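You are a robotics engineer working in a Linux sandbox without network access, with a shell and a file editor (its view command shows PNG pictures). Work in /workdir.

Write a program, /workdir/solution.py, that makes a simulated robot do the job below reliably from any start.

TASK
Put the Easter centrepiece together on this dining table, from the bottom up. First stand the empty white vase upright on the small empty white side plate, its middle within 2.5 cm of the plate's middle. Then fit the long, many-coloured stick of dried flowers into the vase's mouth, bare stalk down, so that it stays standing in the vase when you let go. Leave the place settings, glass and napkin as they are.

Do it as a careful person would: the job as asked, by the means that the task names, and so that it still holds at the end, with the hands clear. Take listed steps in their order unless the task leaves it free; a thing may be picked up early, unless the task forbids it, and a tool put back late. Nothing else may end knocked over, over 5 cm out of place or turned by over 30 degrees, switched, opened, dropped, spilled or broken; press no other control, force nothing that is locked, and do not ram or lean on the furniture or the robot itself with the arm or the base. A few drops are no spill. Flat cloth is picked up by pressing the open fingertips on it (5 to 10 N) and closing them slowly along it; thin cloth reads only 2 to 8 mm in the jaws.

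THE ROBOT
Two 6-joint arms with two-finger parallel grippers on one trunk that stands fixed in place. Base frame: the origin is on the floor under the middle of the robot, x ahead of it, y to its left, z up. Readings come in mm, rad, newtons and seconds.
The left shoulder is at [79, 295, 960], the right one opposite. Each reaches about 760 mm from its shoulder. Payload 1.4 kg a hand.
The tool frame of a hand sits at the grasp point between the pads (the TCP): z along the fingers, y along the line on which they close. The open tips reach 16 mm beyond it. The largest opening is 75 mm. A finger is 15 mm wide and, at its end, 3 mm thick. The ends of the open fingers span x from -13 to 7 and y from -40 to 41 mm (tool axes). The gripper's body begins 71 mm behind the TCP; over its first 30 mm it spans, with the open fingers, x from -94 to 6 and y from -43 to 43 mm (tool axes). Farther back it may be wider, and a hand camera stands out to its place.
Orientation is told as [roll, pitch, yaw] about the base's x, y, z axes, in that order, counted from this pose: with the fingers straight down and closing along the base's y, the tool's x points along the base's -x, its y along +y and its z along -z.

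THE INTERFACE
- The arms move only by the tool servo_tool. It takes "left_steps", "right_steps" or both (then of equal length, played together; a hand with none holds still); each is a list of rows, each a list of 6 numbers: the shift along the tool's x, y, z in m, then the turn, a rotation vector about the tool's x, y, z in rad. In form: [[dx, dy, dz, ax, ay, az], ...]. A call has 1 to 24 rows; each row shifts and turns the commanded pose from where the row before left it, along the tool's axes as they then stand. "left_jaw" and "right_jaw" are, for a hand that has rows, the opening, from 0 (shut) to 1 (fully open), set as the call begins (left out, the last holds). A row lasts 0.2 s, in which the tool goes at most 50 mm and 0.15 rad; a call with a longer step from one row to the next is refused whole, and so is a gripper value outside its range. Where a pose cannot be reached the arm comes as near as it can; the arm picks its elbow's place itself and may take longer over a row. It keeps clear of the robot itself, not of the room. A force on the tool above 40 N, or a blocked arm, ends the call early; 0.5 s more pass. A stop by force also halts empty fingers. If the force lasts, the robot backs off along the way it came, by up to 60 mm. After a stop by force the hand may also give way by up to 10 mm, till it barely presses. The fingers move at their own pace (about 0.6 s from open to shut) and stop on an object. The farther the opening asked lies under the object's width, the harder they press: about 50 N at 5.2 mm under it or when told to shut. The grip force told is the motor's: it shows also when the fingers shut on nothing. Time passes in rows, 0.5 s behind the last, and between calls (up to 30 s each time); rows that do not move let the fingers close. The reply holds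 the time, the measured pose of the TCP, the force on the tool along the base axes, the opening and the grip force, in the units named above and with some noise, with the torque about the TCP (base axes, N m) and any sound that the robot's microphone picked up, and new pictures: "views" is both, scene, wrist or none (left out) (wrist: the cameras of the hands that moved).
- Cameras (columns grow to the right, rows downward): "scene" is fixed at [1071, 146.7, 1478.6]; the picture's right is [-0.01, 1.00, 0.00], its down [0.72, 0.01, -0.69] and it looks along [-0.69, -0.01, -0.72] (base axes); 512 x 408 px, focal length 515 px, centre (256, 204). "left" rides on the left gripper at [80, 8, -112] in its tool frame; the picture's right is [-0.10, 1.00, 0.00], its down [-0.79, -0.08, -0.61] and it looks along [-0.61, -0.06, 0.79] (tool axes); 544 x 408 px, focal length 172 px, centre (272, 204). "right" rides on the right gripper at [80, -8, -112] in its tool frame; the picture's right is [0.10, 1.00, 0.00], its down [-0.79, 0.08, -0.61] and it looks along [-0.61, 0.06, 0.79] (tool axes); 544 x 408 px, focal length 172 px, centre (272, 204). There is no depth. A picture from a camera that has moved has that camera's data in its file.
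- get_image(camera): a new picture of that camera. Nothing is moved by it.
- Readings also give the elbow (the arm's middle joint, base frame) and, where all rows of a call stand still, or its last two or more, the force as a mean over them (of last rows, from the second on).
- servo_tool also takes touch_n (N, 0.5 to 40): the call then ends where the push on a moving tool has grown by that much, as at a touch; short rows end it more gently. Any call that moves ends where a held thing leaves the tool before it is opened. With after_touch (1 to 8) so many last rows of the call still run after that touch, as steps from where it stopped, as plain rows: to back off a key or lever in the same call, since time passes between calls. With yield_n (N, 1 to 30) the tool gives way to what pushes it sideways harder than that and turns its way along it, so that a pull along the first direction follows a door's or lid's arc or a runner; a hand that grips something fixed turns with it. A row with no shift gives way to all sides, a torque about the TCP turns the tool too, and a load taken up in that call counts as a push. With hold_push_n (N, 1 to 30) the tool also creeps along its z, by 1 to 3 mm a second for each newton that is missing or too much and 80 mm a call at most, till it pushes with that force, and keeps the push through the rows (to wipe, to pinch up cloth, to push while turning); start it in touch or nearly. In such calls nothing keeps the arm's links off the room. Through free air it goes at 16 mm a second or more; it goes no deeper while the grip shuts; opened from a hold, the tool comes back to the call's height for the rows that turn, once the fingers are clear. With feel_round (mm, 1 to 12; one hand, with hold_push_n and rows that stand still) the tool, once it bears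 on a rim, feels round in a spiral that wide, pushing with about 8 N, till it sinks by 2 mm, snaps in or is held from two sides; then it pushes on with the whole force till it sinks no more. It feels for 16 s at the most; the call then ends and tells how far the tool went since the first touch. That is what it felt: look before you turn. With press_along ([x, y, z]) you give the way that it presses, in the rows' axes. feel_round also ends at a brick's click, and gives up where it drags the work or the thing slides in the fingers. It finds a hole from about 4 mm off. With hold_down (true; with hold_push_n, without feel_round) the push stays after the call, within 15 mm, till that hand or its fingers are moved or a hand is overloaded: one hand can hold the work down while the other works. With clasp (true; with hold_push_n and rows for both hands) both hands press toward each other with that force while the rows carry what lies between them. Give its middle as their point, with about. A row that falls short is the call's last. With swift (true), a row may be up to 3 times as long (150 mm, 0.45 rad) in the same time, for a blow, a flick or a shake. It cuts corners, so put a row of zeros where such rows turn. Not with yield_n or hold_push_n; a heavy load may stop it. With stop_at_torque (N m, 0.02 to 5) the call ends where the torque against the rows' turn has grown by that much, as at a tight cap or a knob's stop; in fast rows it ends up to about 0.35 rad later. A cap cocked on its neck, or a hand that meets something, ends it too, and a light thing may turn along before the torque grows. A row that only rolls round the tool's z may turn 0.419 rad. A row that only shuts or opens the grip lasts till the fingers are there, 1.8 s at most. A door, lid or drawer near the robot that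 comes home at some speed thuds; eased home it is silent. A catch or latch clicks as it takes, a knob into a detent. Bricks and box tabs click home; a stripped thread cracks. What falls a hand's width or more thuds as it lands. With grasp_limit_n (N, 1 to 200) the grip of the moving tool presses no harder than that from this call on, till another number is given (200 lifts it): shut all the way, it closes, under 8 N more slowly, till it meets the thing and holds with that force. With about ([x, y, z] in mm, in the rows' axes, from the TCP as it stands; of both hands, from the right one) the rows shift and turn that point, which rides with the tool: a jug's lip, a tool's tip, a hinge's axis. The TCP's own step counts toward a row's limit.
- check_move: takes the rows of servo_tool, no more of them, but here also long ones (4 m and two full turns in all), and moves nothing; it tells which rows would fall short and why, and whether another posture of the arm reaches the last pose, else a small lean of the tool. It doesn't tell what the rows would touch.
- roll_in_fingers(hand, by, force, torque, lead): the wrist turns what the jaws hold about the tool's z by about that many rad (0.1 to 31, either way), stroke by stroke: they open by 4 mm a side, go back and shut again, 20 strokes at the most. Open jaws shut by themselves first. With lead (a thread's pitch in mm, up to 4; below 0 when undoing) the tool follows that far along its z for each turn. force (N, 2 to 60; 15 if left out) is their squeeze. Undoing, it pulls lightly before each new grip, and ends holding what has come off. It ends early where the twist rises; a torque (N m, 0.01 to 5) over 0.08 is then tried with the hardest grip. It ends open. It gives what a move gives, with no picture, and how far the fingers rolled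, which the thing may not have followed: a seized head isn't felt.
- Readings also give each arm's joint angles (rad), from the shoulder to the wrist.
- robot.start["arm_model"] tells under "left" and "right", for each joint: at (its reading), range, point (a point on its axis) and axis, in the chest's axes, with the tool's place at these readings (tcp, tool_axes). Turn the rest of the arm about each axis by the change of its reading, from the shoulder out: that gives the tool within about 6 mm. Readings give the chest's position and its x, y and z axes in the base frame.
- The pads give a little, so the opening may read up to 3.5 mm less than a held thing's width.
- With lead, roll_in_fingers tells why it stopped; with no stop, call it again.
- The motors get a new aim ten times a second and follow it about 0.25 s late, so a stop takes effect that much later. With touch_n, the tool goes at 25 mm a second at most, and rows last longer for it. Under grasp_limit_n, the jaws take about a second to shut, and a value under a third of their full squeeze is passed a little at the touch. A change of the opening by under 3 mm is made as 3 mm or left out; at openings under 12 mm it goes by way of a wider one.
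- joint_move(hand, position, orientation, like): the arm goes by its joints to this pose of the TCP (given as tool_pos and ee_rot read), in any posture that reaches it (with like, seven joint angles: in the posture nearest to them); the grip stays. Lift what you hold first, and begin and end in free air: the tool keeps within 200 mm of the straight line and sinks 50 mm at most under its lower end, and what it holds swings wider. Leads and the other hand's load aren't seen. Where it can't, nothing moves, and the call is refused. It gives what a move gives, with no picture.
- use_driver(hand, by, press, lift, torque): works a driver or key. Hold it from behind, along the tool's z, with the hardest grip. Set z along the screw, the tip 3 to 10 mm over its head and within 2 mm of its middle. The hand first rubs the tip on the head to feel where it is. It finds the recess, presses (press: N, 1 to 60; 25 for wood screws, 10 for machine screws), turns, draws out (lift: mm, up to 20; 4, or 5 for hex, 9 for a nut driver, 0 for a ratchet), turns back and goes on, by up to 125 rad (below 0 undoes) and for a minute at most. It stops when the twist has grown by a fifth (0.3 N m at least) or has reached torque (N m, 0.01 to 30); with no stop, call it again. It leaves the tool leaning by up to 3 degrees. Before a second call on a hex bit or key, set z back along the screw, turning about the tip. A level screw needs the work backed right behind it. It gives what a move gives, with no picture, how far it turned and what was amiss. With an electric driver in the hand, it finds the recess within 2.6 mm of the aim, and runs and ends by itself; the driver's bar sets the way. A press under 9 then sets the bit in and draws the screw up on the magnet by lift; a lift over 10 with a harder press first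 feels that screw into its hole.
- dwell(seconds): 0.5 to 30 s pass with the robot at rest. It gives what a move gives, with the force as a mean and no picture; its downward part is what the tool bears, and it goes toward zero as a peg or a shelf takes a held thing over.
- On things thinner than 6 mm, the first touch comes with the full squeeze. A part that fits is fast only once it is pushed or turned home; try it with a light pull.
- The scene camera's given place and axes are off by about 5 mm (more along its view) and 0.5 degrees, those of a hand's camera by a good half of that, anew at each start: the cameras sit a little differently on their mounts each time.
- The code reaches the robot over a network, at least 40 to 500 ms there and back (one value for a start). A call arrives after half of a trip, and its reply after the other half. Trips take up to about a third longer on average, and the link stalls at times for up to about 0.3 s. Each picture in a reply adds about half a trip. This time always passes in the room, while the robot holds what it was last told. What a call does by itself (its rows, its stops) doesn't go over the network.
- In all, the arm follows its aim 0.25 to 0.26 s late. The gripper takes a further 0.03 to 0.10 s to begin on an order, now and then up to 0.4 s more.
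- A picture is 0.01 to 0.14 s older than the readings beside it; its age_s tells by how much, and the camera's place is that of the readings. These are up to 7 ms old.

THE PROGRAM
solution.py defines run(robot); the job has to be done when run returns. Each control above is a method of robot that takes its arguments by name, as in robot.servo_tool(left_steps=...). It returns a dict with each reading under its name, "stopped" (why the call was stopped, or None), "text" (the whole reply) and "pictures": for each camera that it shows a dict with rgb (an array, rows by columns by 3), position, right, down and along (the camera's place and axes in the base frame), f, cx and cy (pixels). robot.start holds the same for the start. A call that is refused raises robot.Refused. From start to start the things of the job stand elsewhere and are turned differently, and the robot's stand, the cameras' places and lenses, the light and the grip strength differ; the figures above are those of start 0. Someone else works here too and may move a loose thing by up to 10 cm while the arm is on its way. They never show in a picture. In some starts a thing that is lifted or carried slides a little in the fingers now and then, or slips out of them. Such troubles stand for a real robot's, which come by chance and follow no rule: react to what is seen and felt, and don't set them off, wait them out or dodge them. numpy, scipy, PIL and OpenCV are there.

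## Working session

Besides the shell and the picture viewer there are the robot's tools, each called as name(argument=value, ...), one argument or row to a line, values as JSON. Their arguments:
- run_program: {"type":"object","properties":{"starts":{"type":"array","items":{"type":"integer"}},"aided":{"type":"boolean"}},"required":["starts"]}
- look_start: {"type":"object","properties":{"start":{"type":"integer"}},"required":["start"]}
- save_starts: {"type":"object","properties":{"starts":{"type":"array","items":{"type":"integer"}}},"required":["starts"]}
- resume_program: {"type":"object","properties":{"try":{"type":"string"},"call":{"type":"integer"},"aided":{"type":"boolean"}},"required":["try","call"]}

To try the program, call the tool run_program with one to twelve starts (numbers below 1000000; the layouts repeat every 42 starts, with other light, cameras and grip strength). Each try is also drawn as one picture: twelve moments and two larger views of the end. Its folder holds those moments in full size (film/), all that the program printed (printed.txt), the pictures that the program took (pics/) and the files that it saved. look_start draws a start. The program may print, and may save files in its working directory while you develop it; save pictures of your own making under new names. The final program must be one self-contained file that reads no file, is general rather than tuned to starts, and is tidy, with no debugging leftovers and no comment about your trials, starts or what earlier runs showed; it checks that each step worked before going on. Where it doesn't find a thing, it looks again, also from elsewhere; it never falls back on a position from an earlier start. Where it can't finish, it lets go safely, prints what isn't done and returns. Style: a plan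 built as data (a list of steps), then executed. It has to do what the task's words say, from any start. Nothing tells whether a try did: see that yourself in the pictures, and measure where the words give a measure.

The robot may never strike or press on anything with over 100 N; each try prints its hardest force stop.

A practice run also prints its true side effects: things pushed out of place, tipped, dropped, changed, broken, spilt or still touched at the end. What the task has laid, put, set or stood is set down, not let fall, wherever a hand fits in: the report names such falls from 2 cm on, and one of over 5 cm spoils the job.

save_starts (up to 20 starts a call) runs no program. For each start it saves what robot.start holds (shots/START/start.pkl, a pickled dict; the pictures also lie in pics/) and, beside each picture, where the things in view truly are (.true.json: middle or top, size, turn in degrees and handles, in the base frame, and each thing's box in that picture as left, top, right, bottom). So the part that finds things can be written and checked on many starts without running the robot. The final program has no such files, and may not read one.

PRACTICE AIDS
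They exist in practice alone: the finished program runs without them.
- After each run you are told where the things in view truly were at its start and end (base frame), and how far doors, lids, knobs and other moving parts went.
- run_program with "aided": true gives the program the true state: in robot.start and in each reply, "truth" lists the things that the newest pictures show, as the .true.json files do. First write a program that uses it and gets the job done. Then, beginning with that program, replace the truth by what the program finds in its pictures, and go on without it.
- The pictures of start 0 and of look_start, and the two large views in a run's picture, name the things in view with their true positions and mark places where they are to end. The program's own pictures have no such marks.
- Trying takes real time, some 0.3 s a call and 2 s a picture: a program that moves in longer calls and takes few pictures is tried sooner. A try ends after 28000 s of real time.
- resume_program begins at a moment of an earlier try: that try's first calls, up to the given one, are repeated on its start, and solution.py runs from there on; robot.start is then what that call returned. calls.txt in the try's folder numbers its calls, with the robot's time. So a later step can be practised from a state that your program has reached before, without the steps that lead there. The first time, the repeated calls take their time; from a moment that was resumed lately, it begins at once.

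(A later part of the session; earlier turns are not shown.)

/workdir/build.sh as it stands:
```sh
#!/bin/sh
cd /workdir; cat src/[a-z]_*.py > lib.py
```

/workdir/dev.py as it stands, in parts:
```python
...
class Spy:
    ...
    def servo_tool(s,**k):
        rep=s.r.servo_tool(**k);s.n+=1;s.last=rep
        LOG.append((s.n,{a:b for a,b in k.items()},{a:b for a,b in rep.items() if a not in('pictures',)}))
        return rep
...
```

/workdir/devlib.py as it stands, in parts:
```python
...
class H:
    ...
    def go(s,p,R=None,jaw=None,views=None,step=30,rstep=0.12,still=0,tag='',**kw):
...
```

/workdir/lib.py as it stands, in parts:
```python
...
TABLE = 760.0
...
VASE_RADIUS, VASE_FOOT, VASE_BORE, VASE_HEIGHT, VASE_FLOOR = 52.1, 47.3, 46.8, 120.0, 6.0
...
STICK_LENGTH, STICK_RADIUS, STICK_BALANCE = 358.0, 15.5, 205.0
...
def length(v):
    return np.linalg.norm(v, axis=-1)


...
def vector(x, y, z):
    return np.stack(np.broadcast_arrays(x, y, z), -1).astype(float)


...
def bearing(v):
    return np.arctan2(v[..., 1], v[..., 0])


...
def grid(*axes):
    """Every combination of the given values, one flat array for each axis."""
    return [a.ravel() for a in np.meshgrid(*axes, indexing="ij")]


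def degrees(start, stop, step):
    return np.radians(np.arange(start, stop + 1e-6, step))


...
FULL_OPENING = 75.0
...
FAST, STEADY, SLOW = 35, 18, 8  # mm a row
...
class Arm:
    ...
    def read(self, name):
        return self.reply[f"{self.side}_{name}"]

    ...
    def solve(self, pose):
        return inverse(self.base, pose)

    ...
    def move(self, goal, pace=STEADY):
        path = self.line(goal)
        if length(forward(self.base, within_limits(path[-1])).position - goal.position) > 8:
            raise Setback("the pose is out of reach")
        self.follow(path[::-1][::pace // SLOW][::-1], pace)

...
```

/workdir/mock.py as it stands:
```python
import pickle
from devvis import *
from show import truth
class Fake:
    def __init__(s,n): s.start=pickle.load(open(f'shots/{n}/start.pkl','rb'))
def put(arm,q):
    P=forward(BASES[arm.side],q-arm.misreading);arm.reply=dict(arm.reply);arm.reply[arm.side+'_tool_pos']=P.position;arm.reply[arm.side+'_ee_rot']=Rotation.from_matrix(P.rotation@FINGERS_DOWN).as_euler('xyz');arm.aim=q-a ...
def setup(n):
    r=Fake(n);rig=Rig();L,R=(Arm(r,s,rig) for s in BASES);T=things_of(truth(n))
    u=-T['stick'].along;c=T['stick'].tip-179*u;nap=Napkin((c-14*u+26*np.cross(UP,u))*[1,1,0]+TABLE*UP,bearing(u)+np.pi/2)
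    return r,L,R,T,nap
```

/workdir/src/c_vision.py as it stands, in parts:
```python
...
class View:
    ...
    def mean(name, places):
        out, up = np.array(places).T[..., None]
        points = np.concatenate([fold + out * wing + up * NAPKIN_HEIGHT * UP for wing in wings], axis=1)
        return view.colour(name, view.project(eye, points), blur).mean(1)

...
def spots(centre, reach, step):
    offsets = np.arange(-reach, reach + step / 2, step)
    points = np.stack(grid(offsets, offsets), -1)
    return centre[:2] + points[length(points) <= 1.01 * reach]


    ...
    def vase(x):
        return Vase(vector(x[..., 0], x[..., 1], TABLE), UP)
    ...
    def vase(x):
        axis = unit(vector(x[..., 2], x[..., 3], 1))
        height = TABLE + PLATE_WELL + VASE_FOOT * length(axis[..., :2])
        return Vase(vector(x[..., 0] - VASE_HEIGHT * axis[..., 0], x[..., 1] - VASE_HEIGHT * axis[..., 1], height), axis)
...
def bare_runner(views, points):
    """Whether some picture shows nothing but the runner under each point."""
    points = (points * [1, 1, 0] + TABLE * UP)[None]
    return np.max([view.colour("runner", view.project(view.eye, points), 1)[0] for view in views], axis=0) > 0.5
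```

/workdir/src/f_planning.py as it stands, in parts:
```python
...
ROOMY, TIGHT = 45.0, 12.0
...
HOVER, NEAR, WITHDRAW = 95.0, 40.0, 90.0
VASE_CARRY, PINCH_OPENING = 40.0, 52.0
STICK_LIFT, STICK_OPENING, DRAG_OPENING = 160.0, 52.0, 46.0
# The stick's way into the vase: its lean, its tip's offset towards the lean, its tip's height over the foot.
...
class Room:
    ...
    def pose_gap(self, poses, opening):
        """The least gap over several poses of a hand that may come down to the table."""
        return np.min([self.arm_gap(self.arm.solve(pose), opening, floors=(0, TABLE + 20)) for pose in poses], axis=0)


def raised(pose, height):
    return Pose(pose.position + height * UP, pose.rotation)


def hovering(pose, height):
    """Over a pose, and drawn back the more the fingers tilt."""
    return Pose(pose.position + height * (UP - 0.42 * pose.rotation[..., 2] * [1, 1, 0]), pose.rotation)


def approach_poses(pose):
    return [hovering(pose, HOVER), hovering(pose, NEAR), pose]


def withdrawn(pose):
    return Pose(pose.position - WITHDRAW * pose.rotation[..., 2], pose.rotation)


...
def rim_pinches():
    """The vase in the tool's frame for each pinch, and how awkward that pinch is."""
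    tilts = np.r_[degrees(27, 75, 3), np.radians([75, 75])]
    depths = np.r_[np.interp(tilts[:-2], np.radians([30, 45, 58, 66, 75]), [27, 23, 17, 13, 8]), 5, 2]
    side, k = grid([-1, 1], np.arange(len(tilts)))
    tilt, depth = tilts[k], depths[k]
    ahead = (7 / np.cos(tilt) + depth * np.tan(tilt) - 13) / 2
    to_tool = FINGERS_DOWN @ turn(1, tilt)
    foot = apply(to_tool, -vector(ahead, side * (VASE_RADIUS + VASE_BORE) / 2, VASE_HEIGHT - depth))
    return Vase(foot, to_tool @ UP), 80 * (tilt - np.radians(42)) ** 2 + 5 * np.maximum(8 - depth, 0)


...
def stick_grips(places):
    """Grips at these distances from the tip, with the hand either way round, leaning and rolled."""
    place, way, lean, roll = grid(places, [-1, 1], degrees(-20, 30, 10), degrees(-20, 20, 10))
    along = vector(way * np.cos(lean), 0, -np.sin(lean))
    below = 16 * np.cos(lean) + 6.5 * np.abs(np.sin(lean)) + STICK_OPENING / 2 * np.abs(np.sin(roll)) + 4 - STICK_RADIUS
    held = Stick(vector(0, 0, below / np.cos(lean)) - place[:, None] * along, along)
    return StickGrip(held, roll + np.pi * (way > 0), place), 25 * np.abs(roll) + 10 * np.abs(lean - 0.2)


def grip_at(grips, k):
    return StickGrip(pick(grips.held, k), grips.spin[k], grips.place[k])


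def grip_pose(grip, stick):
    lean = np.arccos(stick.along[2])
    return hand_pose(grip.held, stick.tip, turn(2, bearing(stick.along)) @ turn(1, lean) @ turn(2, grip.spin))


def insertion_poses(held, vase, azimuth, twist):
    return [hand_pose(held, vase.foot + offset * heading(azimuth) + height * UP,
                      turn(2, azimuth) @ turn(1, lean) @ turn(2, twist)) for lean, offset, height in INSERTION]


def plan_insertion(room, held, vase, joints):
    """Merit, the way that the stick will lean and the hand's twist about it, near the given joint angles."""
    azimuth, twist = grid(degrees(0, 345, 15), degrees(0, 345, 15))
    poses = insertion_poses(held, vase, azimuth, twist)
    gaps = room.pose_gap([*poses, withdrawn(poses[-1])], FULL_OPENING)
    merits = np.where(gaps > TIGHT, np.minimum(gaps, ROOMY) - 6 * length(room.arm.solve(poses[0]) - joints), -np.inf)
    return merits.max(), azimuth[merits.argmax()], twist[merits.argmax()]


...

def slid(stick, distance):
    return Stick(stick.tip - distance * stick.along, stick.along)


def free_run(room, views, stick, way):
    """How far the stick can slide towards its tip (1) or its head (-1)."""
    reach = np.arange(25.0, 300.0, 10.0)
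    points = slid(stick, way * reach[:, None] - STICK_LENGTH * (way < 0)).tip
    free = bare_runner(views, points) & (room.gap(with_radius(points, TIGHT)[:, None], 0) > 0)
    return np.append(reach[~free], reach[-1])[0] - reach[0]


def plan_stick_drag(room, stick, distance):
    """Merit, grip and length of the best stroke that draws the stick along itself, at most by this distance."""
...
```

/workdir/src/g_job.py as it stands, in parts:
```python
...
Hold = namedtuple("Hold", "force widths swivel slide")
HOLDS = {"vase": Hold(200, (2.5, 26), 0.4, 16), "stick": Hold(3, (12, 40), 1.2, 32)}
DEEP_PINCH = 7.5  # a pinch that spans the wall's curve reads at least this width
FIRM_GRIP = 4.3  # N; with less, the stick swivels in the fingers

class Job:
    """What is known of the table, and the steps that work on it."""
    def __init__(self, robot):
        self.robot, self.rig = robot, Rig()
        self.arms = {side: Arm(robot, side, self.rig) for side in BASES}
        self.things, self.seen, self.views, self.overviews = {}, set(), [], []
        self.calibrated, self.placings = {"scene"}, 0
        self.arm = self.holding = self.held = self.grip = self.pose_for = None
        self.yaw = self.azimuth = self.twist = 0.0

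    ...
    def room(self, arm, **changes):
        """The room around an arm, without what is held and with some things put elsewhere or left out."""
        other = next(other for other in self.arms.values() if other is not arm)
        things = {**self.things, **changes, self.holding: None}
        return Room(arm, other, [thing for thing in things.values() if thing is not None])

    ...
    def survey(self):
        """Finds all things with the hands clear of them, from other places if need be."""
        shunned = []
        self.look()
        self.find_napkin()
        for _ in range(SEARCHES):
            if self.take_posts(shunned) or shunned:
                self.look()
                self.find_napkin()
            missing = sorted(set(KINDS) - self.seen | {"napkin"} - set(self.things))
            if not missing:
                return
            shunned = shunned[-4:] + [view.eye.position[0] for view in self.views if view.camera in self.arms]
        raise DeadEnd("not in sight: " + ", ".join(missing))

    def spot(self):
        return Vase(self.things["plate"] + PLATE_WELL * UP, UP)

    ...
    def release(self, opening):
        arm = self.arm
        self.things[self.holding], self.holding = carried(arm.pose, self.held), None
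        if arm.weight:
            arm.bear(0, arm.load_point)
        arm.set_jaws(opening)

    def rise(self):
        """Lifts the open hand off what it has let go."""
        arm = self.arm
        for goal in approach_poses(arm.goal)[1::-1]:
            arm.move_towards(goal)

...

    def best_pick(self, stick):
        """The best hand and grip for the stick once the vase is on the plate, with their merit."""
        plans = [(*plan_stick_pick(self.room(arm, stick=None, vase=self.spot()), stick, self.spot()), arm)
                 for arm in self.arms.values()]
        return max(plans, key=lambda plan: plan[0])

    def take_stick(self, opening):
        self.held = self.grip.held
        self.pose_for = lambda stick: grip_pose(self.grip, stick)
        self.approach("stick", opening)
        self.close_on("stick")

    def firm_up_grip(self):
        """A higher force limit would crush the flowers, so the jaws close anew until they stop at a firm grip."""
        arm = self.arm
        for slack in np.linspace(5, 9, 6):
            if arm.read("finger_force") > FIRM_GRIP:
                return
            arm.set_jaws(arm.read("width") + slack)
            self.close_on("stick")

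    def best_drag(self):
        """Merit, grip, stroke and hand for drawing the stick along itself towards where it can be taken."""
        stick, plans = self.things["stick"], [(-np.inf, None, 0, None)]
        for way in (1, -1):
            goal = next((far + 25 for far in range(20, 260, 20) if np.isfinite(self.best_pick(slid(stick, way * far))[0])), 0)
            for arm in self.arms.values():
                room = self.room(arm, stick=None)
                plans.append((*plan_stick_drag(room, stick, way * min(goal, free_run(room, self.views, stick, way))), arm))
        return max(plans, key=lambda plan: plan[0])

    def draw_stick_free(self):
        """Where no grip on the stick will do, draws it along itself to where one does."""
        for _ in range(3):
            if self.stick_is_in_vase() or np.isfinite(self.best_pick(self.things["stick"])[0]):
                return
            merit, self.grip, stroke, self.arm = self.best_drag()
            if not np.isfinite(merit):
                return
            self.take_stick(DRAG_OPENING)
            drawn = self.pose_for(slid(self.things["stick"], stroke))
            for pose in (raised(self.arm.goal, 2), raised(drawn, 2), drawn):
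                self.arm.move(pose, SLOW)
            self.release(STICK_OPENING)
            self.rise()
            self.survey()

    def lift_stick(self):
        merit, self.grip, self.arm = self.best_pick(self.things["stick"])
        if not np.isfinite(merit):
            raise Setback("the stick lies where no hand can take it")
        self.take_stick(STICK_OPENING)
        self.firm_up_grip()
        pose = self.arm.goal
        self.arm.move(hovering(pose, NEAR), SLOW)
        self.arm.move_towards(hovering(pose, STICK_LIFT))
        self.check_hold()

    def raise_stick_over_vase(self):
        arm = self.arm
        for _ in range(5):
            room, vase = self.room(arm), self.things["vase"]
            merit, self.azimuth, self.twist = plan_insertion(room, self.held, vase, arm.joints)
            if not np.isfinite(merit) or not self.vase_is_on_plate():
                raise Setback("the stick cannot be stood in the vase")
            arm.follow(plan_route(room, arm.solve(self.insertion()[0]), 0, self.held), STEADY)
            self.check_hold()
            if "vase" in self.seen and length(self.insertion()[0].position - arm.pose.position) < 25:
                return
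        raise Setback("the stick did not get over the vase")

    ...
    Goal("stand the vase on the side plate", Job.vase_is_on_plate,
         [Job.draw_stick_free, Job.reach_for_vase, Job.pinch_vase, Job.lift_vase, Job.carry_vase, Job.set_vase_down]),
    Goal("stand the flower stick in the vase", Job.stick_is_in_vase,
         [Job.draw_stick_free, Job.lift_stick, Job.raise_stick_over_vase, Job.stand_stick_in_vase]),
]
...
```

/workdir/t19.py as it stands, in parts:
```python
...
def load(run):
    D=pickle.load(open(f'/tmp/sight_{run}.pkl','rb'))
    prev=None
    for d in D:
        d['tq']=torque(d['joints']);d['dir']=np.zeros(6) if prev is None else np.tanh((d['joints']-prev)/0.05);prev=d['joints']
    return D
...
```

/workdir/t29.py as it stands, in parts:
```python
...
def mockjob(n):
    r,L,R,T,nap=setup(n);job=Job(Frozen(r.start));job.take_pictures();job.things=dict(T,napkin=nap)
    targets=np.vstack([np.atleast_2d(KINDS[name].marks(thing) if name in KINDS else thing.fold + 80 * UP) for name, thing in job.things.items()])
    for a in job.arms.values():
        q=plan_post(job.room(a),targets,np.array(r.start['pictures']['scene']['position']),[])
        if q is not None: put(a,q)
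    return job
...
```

```bash
cd /workdir && python3 - <<'EOF'
def sub(f,a,b,n=1):
    s=open(f).read();assert s.count(a)>=1,(f,a);open(f,'w').write(s.replace(a,b,n))
def cut(f,a,b,new):
    s=open(f).read();i=s.index(a);j=s.index(b,i);open(f,'w').write(s[:i]+new+s[j:])
f='src/f_planning.py';g='src/g_job.py';v='src/c_vision.py'
sub(f,'VASE_CARRY, PINCH_OPENING = 40.0, 52.0','VASE_CARRY, PINCH_OPENING, PINCH_WIDTH = 40.0, 52.0, 14.0')
sub(f,'side * (VASE_RADIUS + VASE_BORE) / 2','side * (VASE_RADIUS - PINCH_WIDTH / 2)')
sub(f,'STICK_LIFT, STICK_OPENING, DRAG_OPENING = 160.0,','STICK_LIFT, STICK_OPENING, DRAG_OPENING = 105.0,')
sub(f,'np.abs(np.sin(roll)) + 4 - STICK_RADIUS','np.abs(np.sin(roll)) + 3 - STICK_RADIUS')
cut(f,'def plan_insertion','def slid','''def plan_insertion(room, held, vase, joints, middle):
    """Merit, the way that the stick will lean and the hand's twist about it.

    The pose is near the given joint angles, and the stick leans towards the table's middle, where it is safe to fall.
    """
    azimuth, twist = grid(degrees(0, 345, 15), degrees(0, 345, 15))
    poses = insertion_poses(held, vase, azimuth, twist)
    gaps = room.pose_gap([*poses, withdrawn(poses[-1])], FULL_OPENING)
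    awkward = 6 * length(room.arm.solve(poses[0]) - joints) - 8 * np.cos(azimuth - bearing(middle - vase.foot))
    merits = np.where(gaps > TIGHT, np.minimum(gaps, ROOMY) - awkward, -np.inf)
    return merits.max(), azimuth[merits.argmax()], twist[merits.argmax()]


def plan_stick_pick(room, stick, vase, middle):
    """Merit and grip for lifting the stick, best at its point of balance, and standing it in the vase."""
    grips, awkward = stick_grips([182, 205, 228, 257, 289])
    pose = grip_pose(grips, stick)
    gaps = room.pose_gap([*approach_poses(pose), hovering(pose, STICK_LIFT)], STICK_OPENING)
    awkward = awkward + 0.4 * np.abs(grips.place - STICK_BALANCE)
    merits = np.where(gaps > 1.5 * TIGHT, np.minimum(gaps, ROOMY) - awkward, -np.inf)
    best = -np.inf, None
    for rank, k in enumerate(np.argsort(-merits)[:min(24, np.isfinite(merits).sum())]):
        if rank >= 5 and np.isfinite(best[0]):
            break
        grip = grip_at(grips, k)
        lifted = room.arm.solve(hovering(grip_pose(grip, stick), STICK_LIFT))
        merit = merits[k] + plan_insertion(room, grip.held, vase, lifted, middle)[0]
        best = max(best, (merit, grip), key=lambda plan: plan[0])
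    return best


''')
open(v,'a').write('''

def runner_middle(view, plate):
    """The middle of the free runner around the plate: a place well away from the table's edges."""
    places = vector(*spots(plate, 450, 20).T, TABLE)
    return np.vstack([plate, places[bare_runner([view], places)]]).mean(0)
''')
sub(g,'"stick": Hold(3, (12, 40), 1.2, 32)}','"stick": Hold(2.5, (12, 40), 1.2, 32)}')
sub(g,'FIRM_GRIP = 4.3  # N; with less, the stick swivels in the fingers','FIRM_GRIP, LEVER_GRIP = 3.2, 0.013  # N on the stick, and N more for each mm off its point of balance')
sub(g,'if arm.read("finger_force") > FIRM_GRIP:','if arm.read("finger_force") > FIRM_GRIP + LEVER_GRIP * abs(self.grip.place - STICK_BALANCE):')
sub(g,'self.arm = self.holding = self.held = self.grip = self.pose_for = None','self.arm = self.holding = self.held = self.grip = self.pose_for = self.middle = None')
sub(g,'''            if not missing:
                return
''','''            if not missing:
                self.middle = runner_middle(next(view for view in self.views if view.camera == "scene"), self.things["plate"])
                return
''')
cut(g,'    def best_pick','    def take_stick','''    def best_pick(self, stick):
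        """Merit, grip and hand for taking the stick to the vase."""
        return max(((*plan_stick_pick(self.room(arm, stick=None), stick, self.things["vase"], self.middle), arm)
                    for arm in self.arms.values()), key=lambda plan: plan[0])

''')
cut(g,'    def best_drag','    def lift_stick','''    def best_drag(self):
        """Merit, grip, stroke and hand for drawing the stick along itself to a better place for lifting it."""
        stick, rooms = self.things["stick"], [self.room(arm, stick=None) for arm in self.arms.values()]
        inward = (stick.tip + STICK_BALANCE * stick.along - self.middle) @ stick.along
        slides = [way * far for way in (1, -1) for far in np.arange(30, free_run(rooms[0], self.views, stick, way), 30)]
        goal = max([0, *slides], key=lambda slide: self.best_pick(slid(stick, slide))[0] - 0.15 * abs(slide - inward)
                   + 15 * (slide == 0))
        return max(((*plan_stick_drag(room, stick, goal), room.arm) for room in rooms), key=lambda plan: plan[0])

    def draw_stick_inward(self):
        """Draws the stick away from the table's edge and from its neighbours, so that it can be taken in the middle."""
        for _ in range(3):
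            merit, self.grip, stroke, arm = self.best_drag()
            if not np.isfinite(merit):
                return
            self.arm = arm
            self.take_stick(DRAG_OPENING)
            drawn = self.pose_for(slid(self.things["stick"], stroke))
            for pose in (raised(arm.goal, 4), raised(drawn, 4), raised(drawn, 1)):
                arm.move(pose, SLOW)
            self.release(DRAG_OPENING)
            self.rise()
            self.survey()

''')
sub(g,'plan_insertion(room, self.held, vase, arm.joints)','plan_insertion(room, self.held, vase, arm.joints, self.middle)')
sub(g,'[Job.draw_stick_free, Job.reach_for_vase,','[Job.reach_for_vase,')
sub(g,'[Job.draw_stick_free, Job.lift_stick,','[Job.draw_stick_inward, Job.lift_stick,')
EOF
sh build.sh; cat > t36.py <<'EOF'
from t29 import *
def gs(g): return f's {g.place} along {np.round(g.held.along,2).tolist()} spin {np.degrees(g.spin):.0f}'
for n in map(int,sys.argv[1:]):
    job=mockjob(n);job.things['vase']=job.spot();job.middle=runner_middle([v for v in job.views if v.camera=='scene'][0],job.things['plate']);o=[]
    lib.bare_runner0=getattr(lib,'bare_runner0',lib.bare_runner)
    st=job.things['stick'];lib.bare_runner=lambda views,p:(p-st.tip)@st.along<280
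    for k in range(3):
        t0=time.time();m,g,D,a=job.best_drag();o.append(f'| drag {time.time()-t0:.1f}s {m:.0f} {D:.0f} '+(f'{a.side[0]} {gs(g)}' if g else ''))
        if not g: break
        job.things['stick']=slid(job.things['stick'],D)
    lib.bare_runner=lib.bare_runner0
    m,g,a=job.best_pick(job.things['stick'])
    if g:
        q=a.solve(hovering(grip_pose(g,job.things['stick']),STICK_LIFT));mi,az,tw=plan_insertion(job.room(a,stick=None),g.held,job.things['vase'],q,job.middle)
        o.append(f'| pick {a.side[0]} {m:.0f} {gs(g)} az {np.degrees(az):.0f} q {q} -> {a.solve(insertion_poses(g.held,job.things["vase"],az,tw)[0])}')
    print(n,*o,flush=True)
EOF
grep -n "import" mock.py | head -3; sed -i '1a import lib' t36.py; python3 t36.py 0 1 2 3 5 6 30 9 40
```

```text
1:import pickle
2:from devvis import *
3:from show import truth
0 | drag 0.8s 159 135 l s 124 along [0.94, 0.0, 0.34] spin 200 | drag 0.7s 149 60 l s 124 along [0.94, 0.0, -0.34] spin 180 | drag 0.8s -inf 0  | pick l 72 s 205 along [-1.0, 0.0, -0.0] spin 0 az 60 q [-0.37  0.76  1.15  1.22 -0.   -1.98] -> [-0.91  0.28  1.51  0.14  1.14  0.48]
1 | drag 0.9s 115 90 l s 124 along [0.94, 0.0, 0.34] spin 200 | drag 0.9s 161 150 l s 124 along [0.98, 0.0, -0.17] spin 200 | drag 0.9s -inf 0  | pick l 74 s 205 along [-0.98, 0.0, -0.17] spin 0 az 30 q [-0.4   1.02  0.72  1.33  0.16 -1.97] -> [-0.82  0.53  0.99  0.53  0.73  0.45]
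2 | drag 0.9s 114 90 l s 124 along [0.94, 0.0, 0.34] spin 200 | drag 0.7s 149 90 l s 124 along [1.0, 0.0, -0.0] spin 200 | drag 0.8s -inf 0  | pick l 48 s 205 along [0.98, 0.0, -0.17] spin 180 az 45 q [-0.21  0.95  0.8   1.3   0.15  0.99] -> [-0.86  0.67  0.96  1.05  1.15 -2.02]
3 | drag 0.7s 69 45 l s 124 along [0.94, 0.0, 0.34] spin 200 | drag 0.7s 93 90 l s 160 along [0.98, 0.0, 0.17] spin 200 | drag 0.7s 126 45 l s 124 along [0.98, 0.0, -0.17] spin 200 | pick l 51 s 182 along [-0.98, 0.0, -0.17] spin 0 az 0 q [-0.37  1.07  0.64  1.37  0.16 -1.99] -> [-0.75  0.63  0.91  0.54  0.68  0.33]
5 | drag 0.8s 114 90 l s 124 along [0.94, 0.0, 0.34] spin 200 | drag 0.8s 149 90 l s 124 along [1.0, 0.0, -0.0] spin 200 | drag 0.7s -inf 0  | pick l 48 s 205 along [0.98, 0.0, -0.17] spin 180 az 45 q [-0.21  0.95  0.8   1.3   0.15  0.99] -> [-0.86  0.67  0.96  1.05  1.15 -2.02]
6 | drag 0.8s 56 45 l s 124 along [0.94, 0.0, -0.34] spin 180 | drag 0.8s 133 120 l s 124 along [0.87, 0.0, -0.5] spin 170 | drag 0.9s 119 60 l s 140 along [0.87, 0.0, -0.5] spin 190 | pick l 74 s 205 along [0.87, 0.0, -0.5] spin 180 az 30 q [-0.52  0.81  1.1   0.77  0.25  0.46] -> [-1.13  0.47  1.01  1.42  0.82 -1.83]
30 | drag 0.6s 56 30 l s 289 along [-0.94, 0.0, -0.34] spin 20 | drag 0.6s -inf 0 
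9 | drag 0.7s 56 30 l s 289 along [-0.94, 0.0, -0.34] spin 20 | drag 0.7s -inf 0 
40 | drag 0.6s 56 30 l s 289 along [-0.94, 0.0, -0.34] spin 20 | drag 0.6s -inf 0 
```

```bash
cd /workdir && cat > solution.py <<'EOF'
import sys; sys.path.insert(0,'/workdir')
from devlib import *
def T(h,n='dried flower palm'):
    return [(t['centre'],t['yaw'],t['tilt'],t['foot_top_z']) for t in h.last.get('truth',[]) if t['name']==n and 'centre' in t]
def run(robot):
    L=H(robot,'left');p=L.p+[0,0,8];u=np.array([.707,.707,0])
    for h,d in ((40,0),(70,5),(100,15),(130,30)):
        r=L.go(p+[0,0,h]+d*u,step=15,views='scene');print(T(L))
        if r['stopped']: break
    L.go(L.p,jaw=0.6,still=1,grasp_limit_n=200);print(T(L))
    L.go(L.p,still=5,views='scene');print(T(L))
EOF
```

```text
(no output)
```

resume_program(
  try="017_start3",
  call=52,
  aided=true,
)

```text
start 3: the program ran to its end; ended at 133 s after 6 calls; force stops 0; side effects: none; picture: runs/018_start3/film.png
truly, at the start (base frame, mm): vase middle [731.0, 263.0, 820.0], turned -29.0 degrees; side plate middle [523.0, -28.0, 768.0], turned 135.0 degrees; dried flower palm middle [464.0, 47.0, 775.0], turned -135.0 degrees; tall glass middle [387.0, 111.0, 828.0], turned 135.0 degrees; soup spoon middle [242.0, 258.0, 766.0], turned -42.0 degrees; folded daffodil napkin middle [409.0, 80.0, 837.0], turned -133.0 degrees; boiled egg half middle [430.0, 344.0, 777.0], turned 39.0 degrees; soup plate middle [417.0, 357.0, 784.0], turned 126.0 degrees; glass charger plate middle [417.0, 361.0, 770.0], turned -154.0 degrees; sausage slice middle [422.0, 388.0, 773.0], turned 135.0 degrees; fork middle [525.0, 534.0, 766.0], turned -48.0 degrees
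truly, at the end (base frame, mm): vase middle [527.0, -28.0, 824.0], turned -34.0 degrees; side plate middle [523.0, -28.0, 768.0], turned 135.0 degrees; dried flower palm middle [468.0, 85.0, 773.0], turned -135.0 degrees; folded daffodil napkin middle [390.0, 100.0, 837.0], turned -130.0 degrees; tall glass middle [387.0, 111.0, 828.0], turned 135.0 degrees; soup spoon middle [242.0, 258.0, 766.0], turned -42.0 degrees; fork middle [718.0, -226.0, 766.0], turned 137.0 degrees; boiled egg half middle [430.0, 344.0, 777.0], turned 39.0 degrees; soup plate middle [417.0, 357.0, 784.0], turned 126.0 degrees; glass charger plate middle [417.0, 361.0, 770.0], turned -154.0 degrees; sausage slice middle [422.0, 388.0, 773.0], turned 135.0 degrees
 t=126.2 cmd[385.2 -28.  832.8] err[ -1.6   4.4 -12.3] rot[1.3 0.9 0.1] F[-1.0, -0.3, -1.4] w=24.3 g=5.9 stop=None
[([458.0, 56.0, 811.0], -134.0, 1, [794.0, 828.0])]
 t=127.5 cmd[388.7 -24.5 862.8] err[ -2.1   4.5 -13.6] rot[1.4 1.  0.1] F[-1.7, -0.4, -2.0] w=24.3 g=6.1 stop=None
[([461.0, 59.0, 840.0], -134.0, 1, [823.0, 857.0])]
 t=128.8 cmd[395.8 -17.4 892.8] err[ -1.5   3.1 -12.7] rot[1.5 0.9 0.1] F[-0.9, 0.9, -3.3] w=24.3 g=5.3 stop=None
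[([468.0, 64.0, 871.0], -134.0, 1, [854.0, 888.0])]
 t=130.1 cmd[406.4  -6.8 922.8] err[ -1.9   3.  -12.8] rot[1.5 1.  0.1] F[-2.5, 3.3, -3.5] w=24.3 g=5.9 stop=None
[([478.0, 75.0, 901.0], -134.0, 1, [884.0, 918.0])]
 t=131.4 cmd[406.4  -6.8 922.8] err[-1.1  1.7 -9.9] rot[1.2 1.  0.2] F[-1.1, -0.1, -1.9] w=45.3 g=0.0 stop=None
[([468.0, 85.0, 773.0], -135.0, 65, [752.0, 794.0])]
 t=133.3 cmd[406.4  -6.8 922.8] err[-1.1  1.7 -9.9] rot[1.2 1.  0.2] F[-0.1, 1.5, -1.2] w=45.3 g=0.0 stop=None
[([468.0, 85.0, 773.0], -135.0, 64, [752.0, 794.0])]
```

```bash
cd /workdir && cat > solution.py <<'EOF'
import sys; sys.path.insert(0,'/workdir')
from devlib import *
def run(robot):
    k=[e[1] for e in pickle.load(open('/workdir/runs/017_start3/log.pkl','rb')) if e[0]==54][0]
    print(np.array(k['left_steps'])*1000)
    for rows in (k['left_steps'][:4],*([r] for r in k['left_steps'][4:]),[[0.]*6],[[0.]*6]*5):
        r=robot.servo_tool(left_steps=rows,left_jaw=0)
        print(r['clock'],r['left_tool_pos'],r['left_width'],r['left_finger_force'],r['stopped'],[(t['centre'],t['yaw'],t['tilt'],t['foot_top_z']) for t in r['truth'] if 'palm' in t['name']])
EOF
```

```text
(no output)
```

resume_program(
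  try="017_start3",
  call=53,
  aided=true,
)

```text
start 3: the program ran to its end; ended at 136 s after 7 calls; force stops 0; side effects: easter palm on the floor; easter palm was dropped, not set down; picture: runs/019_start3/film.png
truly, at the start (base frame, mm): vase middle [731.0, 263.0, 820.0], turned -29.0 degrees; side plate middle [523.0, -28.0, 768.0], turned 135.0 degrees; dried flower palm middle [464.0, 47.0, 775.0], turned -135.0 degrees; tall glass middle [387.0, 111.0, 828.0], turned 135.0 degrees; soup spoon middle [242.0, 258.0, 766.0], turned -42.0 degrees; folded daffodil napkin middle [409.0, 80.0, 837.0], turned -133.0 degrees; boiled egg half middle [430.0, 344.0, 777.0], turned 39.0 degrees; soup plate middle [417.0, 357.0, 784.0], turned 126.0 degrees; glass charger plate middle [417.0, 361.0, 770.0], turned -154.0 degrees; sausage slice middle [422.0, 388.0, 773.0], turned 135.0 degrees; fork middle [525.0, 534.0, 766.0], turned -48.0 degrees
truly, at the end (base frame, mm): vase middle [527.0, -28.0, 824.0], turned -34.0 degrees; side plate middle [523.0, -28.0, 768.0], turned 135.0 degrees; dried flower palm middle [240.0, -389.0, 14.0], turned 35.0 degrees; vase top [527.0, -28.0, 770.0], turned -34.0 degrees; folded daffodil napkin middle [406.0, 83.0, 837.0], turned -133.0 degrees; tall glass middle [387.0, 111.0, 828.0], turned 135.0 degrees; soup spoon middle [242.0, 258.0, 766.0], turned -42.0 degrees; fork middle [718.0, -226.0, 766.0], turned 137.0 degrees; boiled egg half middle [430.0, 344.0, 777.0], turned 39.0 degrees; soup plate middle [417.0, 357.0, 784.0], turned 126.0 degrees; glass charger plate middle [417.0, 361.0, 770.0], turned -154.0 degrees
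[[  3.2   1.1 -14.   -0.2   0.8   0. ]
 [  3.2   1.1 -14.   -0.2   0.8   0. ]
 [  3.2   1.1 -14.   -0.2   0.7   0. ]
 [  3.2   1.1 -14.   -0.2   0.7   0. ]
 [  3.2   1.1 -14.   -0.2   0.7   0. ]
 [  3.2   1.1 -14.   -0.2   0.7   0. ]
 [  3.2   1.1 -14.   -0.2   0.7   0. ]
 [  3.2   1.1 -14.   -0.2   0.7   0. ]]
128.7 [371.2, -30.8, 881.5] 24.3 6.8 None [([446.0, 50.0, 871.0], -134.0, 0, [855.0, 887.0])]
129.5 [368.6, -33.6, 896.2] 24.3 5.4 None [([443.0, 47.0, 885.0], -134.0, 0, [869.0, 901.0])]
130.3 [366.4, -34.0, 909.1] 24.3 6.1 None [([441.0, 46.0, 898.0], -134.0, 0, [882.0, 914.0])]
132.3 [364.0, -37.1, 928.1] 7.3 0.1 stopped in row 1 (left hand): the held thing left the tool; the commanded pose is now the measured one [([240.0, -389.0, 14.0], 35.0, 116, [-8.0, 35.0])]
133.1 [362.5, -34.9, 936.6] 0.0 0.0 None [([240.0, -389.0, 14.0], 35.0, 116, [-8.0, 35.0])]
134.0 [362.3, -35.2, 937.0] 0.0 0.1 None [([240.0, -389.0, 14.0], 35.0, 116, [-8.0, 35.0])]
135.6 [362.3, -35.2, 937.0] 0.0 0.0 None [([240.0, -389.0, 14.0], 35.0, 116, [-8.0, 35.0])]
```

```bash
cd /workdir && ls && wc -l src/*.py && cat build.sh dev.py sm.sh && cat src/a_head.py src/b_kinematics.py
```

```text
__pycache__
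build.sh
collect.py
core.py
dev.py
devlib.py
devvis.py
kin.py
lib.py
lk.py
mock.py
mont.py
pics
pv.py
replay.py
runs
shots
show.py
sm.sh
solution.py
src
start0
t1.py
t10.py
t11.py
t12.py
t13.py
t14.py
t15.py
t16.py
t17.py
t18.py
t19.py
t2.py
t20.py
t21.py
t22.py
t23.py
t24.py
t25.py
t26.py
t27.py
t28.py
t29.py
t3.py
t30.py
t31.py
t32.py
t33.py
t34.py
t35.py
t36.py
t4.py
t5.py
t6.py
t7.py
t8.py
t9.py
track.py
v
  122 src/a_head.py
   59 src/b_kinematics.py
  320 src/c_vision.py
  134 src/d_rig.py
  139 src/e_motion.py
  319 src/f_planning.py
  364 src/g_job.py
 1457 total
#!/bin/sh
cd /workdir; cat src/[a-z]_*.py > lib.py
"""dev wrapper: logs against truth when aided"""
import sys,pickle,time;sys.path.insert(0,'/workdir')
import lib
from lib import *
from devvis import things_of
LOG=[];f0=lambda v:np.round(np.asarray(v,float)).astype(int).tolist()
out=open('dev.txt','w')
def say(*a):
    print(*a,file=out);out.flush()
class Spy:
    def __init__(s,r): s.r=r;s.start=r.start;s.Refused=r.Refused;s.n=0;s.last=r.start
    def servo_tool(s,**k):
        rep=s.r.servo_tool(**k);s.n+=1;s.last=rep
        LOG.append((s.n,{a:b for a,b in k.items()},{a:b for a,b in rep.items() if a not in('pictures',)}))
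        return rep
def hook(name,after):
    f=getattr(Job,name)
    def g(job,*a,**k):
        t0=time.process_time();r=f(job,*a,**k);after(job,name,time.process_time()-t0);return r
    g.__name__=name;setattr(Job,name,g)
    for goal in PLAN:
        goal.steps[:]=[g if s is f else s for s in goal.steps]
def tr(job): return job.robot.last.get('truth') or []
def one(job,n):
    l=[t for t in tr(job) if t['name']==n and 'centre' in t];return l[0] if l else None
def centre(n,t): return t.foot+60*t.axis if n=='vase' else t.tip+179*t.along if n=='stick' else t+8*UP
NAMES={'vase':'vase','plate':'side plate','stick':'dried flower palm'}
def head(job): return f"#{job.robot.n} t={job.robot.last['clock']:.0f}"
def looked(job,name,dt):
    o=[]
    for n in sorted(job.seen):
        t=one(job,NAMES[n]);c=centre(n,job.things[n]);o.append(f"{n} {max(job.ratings[n]):.2f} {f0(c)}"+(f" err {f0(c-t['centre'])}" if t else '')+(f" tilt {np.degrees(np.arccos(job.things[n].axis[2])):.0f}/{t and t['tilt']}" if n=='vase' and c[2]>821 else ''))
    say(head(job),f'look {dt:.1f}s',' | '.join(o),'MISSING '+str({k:[round(x,2) for x in v] for k,v in job.ratings.items() if k not in job.seen}) if set(job.ratings)-job.seen else '')
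    say('      ',[(a,b,round(float(np.linalg.norm(c)),1)) for a,b,c in getattr(job.rig,'last',[])],'L',np.round(np.degrees(job.rig.errors_of('left')[:6]),1).tolist(),f0(job.rig.errors_of('left')[6:9]))
def heldf(job,name,dt):
    n=job.holding;th=carried(job.arm.pose,job.held);t=one(job,NAMES[n]);c=centre(n,th)
    say('       HELD',*locate_held.last,('depth %.0f'%(120+job.held[0]@job.held[1]) if n=='vase' else 's %.0f'%-(job.held[0]@job.held[1])),'w',job.arm.read('width'),'tilt %.0f'%np.degrees(np.arccos(th[1][2])),f0(c),(f"err {f0(c-t['centre'])} {t.get('tilt')} {t.get('foot_top_z')}" if t else ''))
def stepped(job,name,dt):
    a=job.arm
    say(head(job),name,f'{dt:.1f}s',*((a.side,'tcp',f0(a.pose.position),'miss',f0(a.miss()),'q',np.round(a.joints,2).tolist(),'w',a.read('width'),'g',a.read('finger_force'),'F',a.read('contact_force')) if a else ()))
    if name=='approach': say('       hold',f0(job.held[0]),np.round(job.held[1],2).tolist(),'tilt %.0f'%np.degrees(np.arccos(-a.pose.rotation[2,2])))
def surveyed(job,name,dt):
    t=one(job,'folded daffodil napkin');b,r,o=getattr(locate_napkin,'last',(np.zeros(3),0,[]));say(head(job),'survey',f0(b[:2]),f0(np.degrees(b[2])),round(r,2),np.round(o,2),t and t['centre'],[f0(a.pose.position) for a in job.arms.values()])
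import copy
LOOKS=[]
_look=Job.look
def look(job):
    before=dict(n=job.robot.n+1,errors=job.rig.errors.copy(),cov=job.rig.covariance.copy(),things=dict(job.things),seen=set(job.seen),holding=job.holding,held=job.held,side=job.arm and job.arm.side,calibrated=set(job.calibrated))
    _look(job)
    rep=job.robot.last
    before.update(reply={k:v for k,v in rep.items() if k!='pictures'},shots={c:{k:(cv2.imencode('.png',np.asarray(v))[1] if k=='rgb' else v) for k,v in sh.items()} for c,sh in rep['pictures'].items()},errors2=job.rig.errors.copy(),things2=dict(job.things))
    LOOKS.append(before)
Job.look=look
hook('look',looked);hook('check_hold',heldf);hook('survey',surveyed)
for n in ('approach','close_on','release','back_out','lift_vase','carry_vase','lift_stick','raise_stick_over_vase'): hook(n,stepped)
_init=Setback.__init__
def init(s,*a): _init(s,*a);say('   SETBACK',*a)
Setback.__init__=init
def run(robot):
    try: lib.run(Spy(robot))
    finally: pickle.dump(LOG,open('log.pkl','wb'));pickle.dump(LOOKS,open('looks.pkl','wb'))
#!/bin/sh
# short view of a run's log
for r in "$@"; do echo "=== $r"; grep -v "^       \[" runs/$r/dev.txt | sed -e 's/ look [0-9.]*s/ L/' -e 's/ [0-9.]*s left/ l/' -e 's/ [0-9.]*s right/ R/' -e 's/, /,/g' | cut -c1-230; done
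"""Easter centrepiece: the vase goes on the side plate, then the flower stick into the vase.

Things are found by fitting their known shapes to the pictures. One hand works
while the other holds its camera on the plate as a second view. Lengths are in
mm and angles in rad, in the base frame unless a name says otherwise.
"""
from collections import namedtuple

import cv2
import numpy as np
from scipy.spatial.transform import Rotation

UP = np.array([0.0, 0.0, 1.0])

# ---------------------------------------------------------------- the things

TABLE = 760.0
SETTINGS_TOP = TABLE + 45
VASE_RADIUS, VASE_FOOT, VASE_BORE, VASE_HEIGHT, VASE_FLOOR = 52.1, 47.3, 46.8, 120.0, 6.0
VASE_WEIGHT = 2.8
PLATE_RADIUS, PLATE_HEIGHT, PLATE_WELL = 76.6, 16.0, 4.0
STICK_LENGTH, STICK_RADIUS, STICK_BALANCE = 358.0, 15.5, 205.0
# From the stalk's tip on: colour, start, end, radius.
STICK_BANDS = (("straw", 0, 113, 4.5), ("purple", 113, 179, 15), ("magenta", 179, 212, 15),
               ("leaf", 212, 242, 14.5), ("straw", 242, 274, 14), ("purple", 274, 306, 13),
               ("straw", 306, 353, 9))
# The napkin is a standing V; its x runs from the fold into the V, where the glass stands.
NAPKIN_HEIGHT, NAPKIN_WING = 155.0, (73.0, 98.0)
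GLASS_OFFSET, GLASS_RADIUS, GLASS_HEIGHT = 75.0, 33.0, 135.0

Vase = namedtuple("Vase", "foot axis")
Stick = namedtuple("Stick", "tip along")
Napkin = namedtuple("Napkin", "fold heading")


class Setback(Exception):
    """A step did not go as planned; the job looks again and starts it anew."""


class DeadEnd(Exception):
    """The hands are empty and clear, and there is no way to go on."""


# ------------------------------------------------------------------ geometry

def unit(v):
    return v / np.maximum(np.linalg.norm(v, axis=-1, keepdims=True), 1e-9)


def length(v):
    return np.linalg.norm(v, axis=-1)


def dot(a, b):
    return (a * b).sum(-1, keepdims=True)


def vector(x, y, z):
    return np.stack(np.broadcast_arrays(x, y, z), -1).astype(float)


def heading(angle):
    return vector(np.cos(angle), np.sin(angle), 0)


def bearing(v):
    return np.arctan2(v[..., 1], v[..., 0])


def turn(axis, angle):
    """Rotation matrices about the x (0), y (1) or z (2) axis."""
    angle = np.asarray(angle, float)
    i, j = (axis + 1) % 3, (axis + 2) % 3
    m = np.zeros(angle.shape + (3, 3))
    m[..., axis, axis] = 1
    m[..., i, i] = m[..., j, j] = np.cos(angle)
    m[..., j, i], m[..., i, j] = np.sin(angle), -np.sin(angle)
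    return m


def spin(rotvec):
    return Rotation.from_rotvec(rotvec).as_matrix()


def rotvec_of(matrix):
    return Rotation.from_matrix(matrix).as_rotvec()


def swing(a, b):
    """The shortest rotation that takes direction a to direction b."""
    axis = np.cross(a, b)
    return spin(unit(axis) * np.arctan2(length(axis), a @ b))


def apply(matrix, v):
    return (matrix @ v[..., None])[..., 0]


def grid(*axes):
    """Every combination of the given values, one flat array for each axis."""
    return [a.ravel() for a in np.meshgrid(*axes, indexing="ij")]


def degrees(start, stop, step):
    return np.radians(np.arange(start, stop + 1e-6, step))


def maximise(score, centre, spread, rounds=6, samples=200):
    """Cross-entropy search; score(points, progress) rates many points at once."""
    rng = np.random.default_rng(0)
    best = centre = np.array(centre, float)
    factor = np.diag(np.array(spread, float))
    floor = 1e-4 * factor @ factor + 1e-12 * np.eye(len(centre))
    for k in range(rounds):
        points = centre + rng.standard_normal((samples, len(centre))) @ factor.T
        points[0], points[1] = centre, best
        values = score(points, k / (rounds - 1))
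        elite = points[np.argsort(-values)[:samples // 8]]
        best, offsets, centre = elite[0], elite - centre, elite.mean(0)
        factor = np.linalg.cholesky(0.8 * offsets.T @ offsets / len(elite) + 0.2 * factor @ factor.T + floor)
    return best, float(values.max())



# ---------------------------------------------------------------- kinematics

BASES = {"left": np.array([60.0, 300.0, 960.0]), "right": np.array([60.0, -300.0, 960.0])}
FINGERS_DOWN = np.diag([-1.0, 1.0, -1.0])
SHOULDER, UPPER_ARM, FOREARM, WRIST = 20.0, 264.0, np.hypot(245, 60), 74.0
ELBOW_BEND = np.arctan2(245, 60) - np.pi / 2
WRIST_TO_TCP = np.array([44.0, 0.0, 166.3])
# The elbow is kept a little short of straight.
JOINT_LOW = np.array([-2.5, -1.536, 0.4, -1.536, -1.536, -2.059])
JOINT_HIGH = np.array([2.5, 2.059, 3.054, 1.536, 1.536, 2.059])

Pose = namedtuple("Pose", "position rotation")


def inverse(base, pose):
    """The joint angles for each pose; one that is out of reach gets a straight elbow."""
    wrist = pose.position - pose.rotation @ WRIST_TO_TCP - base
    pan = bearing(wrist)
    m = turn(2, -pan) @ pose.rotation @ FINGERS_DOWN
    pitch = np.arctan2(m[..., 0, 2], m[..., 2, 2])
    out = length(wrist[..., :2]) - SHOULDER + WRIST * np.sin(pitch)
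    up = wrist[..., 2] + WRIST * np.cos(pitch)
    span = np.hypot(out, up)
    bend = np.arccos(np.clip((span ** 2 - UPPER_ARM ** 2 - FOREARM ** 2) / (2 * UPPER_ARM * FOREARM), -1, 1))
    shoulder = np.arctan2(out, up) - np.arctan2(FOREARM * np.sin(bend), UPPER_ARM + FOREARM * np.cos(bend))
    elbow = bend - ELBOW_BEND
    return np.stack([pan, shoulder, elbow, pitch - shoulder - elbow + np.pi,
                     np.arcsin(np.clip(-m[..., 1, 2], -1, 1)), np.arctan2(m[..., 1, 0], m[..., 1, 1])], -1)


def joint_margin(joints):
    """The least angle to a limit; the last bend of the elbow adds little reach, so it counts for less."""
    return np.minimum((joints - JOINT_LOW) * [1, 1, 0.22, 1, 1, 1], JOINT_HIGH - joints).min(-1)


def within_limits(joints):
    return np.clip(joints, JOINT_LOW - [0, 0, 0.1, 0, 0, 0], JOINT_HIGH)


def skeleton(base, joints):
    """The places of shoulder, elbow, the forearm's end and the wrist, and the tool's pose."""
    pan, shoulder, elbow, flex, side, roll = np.moveaxis(joints, -1, 0)
    places = [base + SHOULDER * heading(pan)]
    for size, lean in ((UPPER_ARM, shoulder), (FOREARM, shoulder + elbow + ELBOW_BEND),
                       (WRIST, shoulder + elbow + flex)):
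        places.append(places[-1] + size * vector(np.sin(lean) * np.cos(pan), np.sin(lean) * np.sin(pan), np.cos(lean)))
    rotation = turn(2, pan) @ turn(1, shoulder + elbow + flex - np.pi) @ turn(0, side) @ turn(2, roll) @ FINGERS_DOWN
    return places, Pose(places[-1] + rotation @ WRIST_TO_TCP, rotation)


def forward(base, joints):
    return skeleton(base, joints)[1]


def carried(pose, held):
    """A thing that is given in the tool's frame, in the base frame."""
    return type(held)(pose.position + apply(pose.rotation, held[0]), apply(pose.rotation, held[1]))
```

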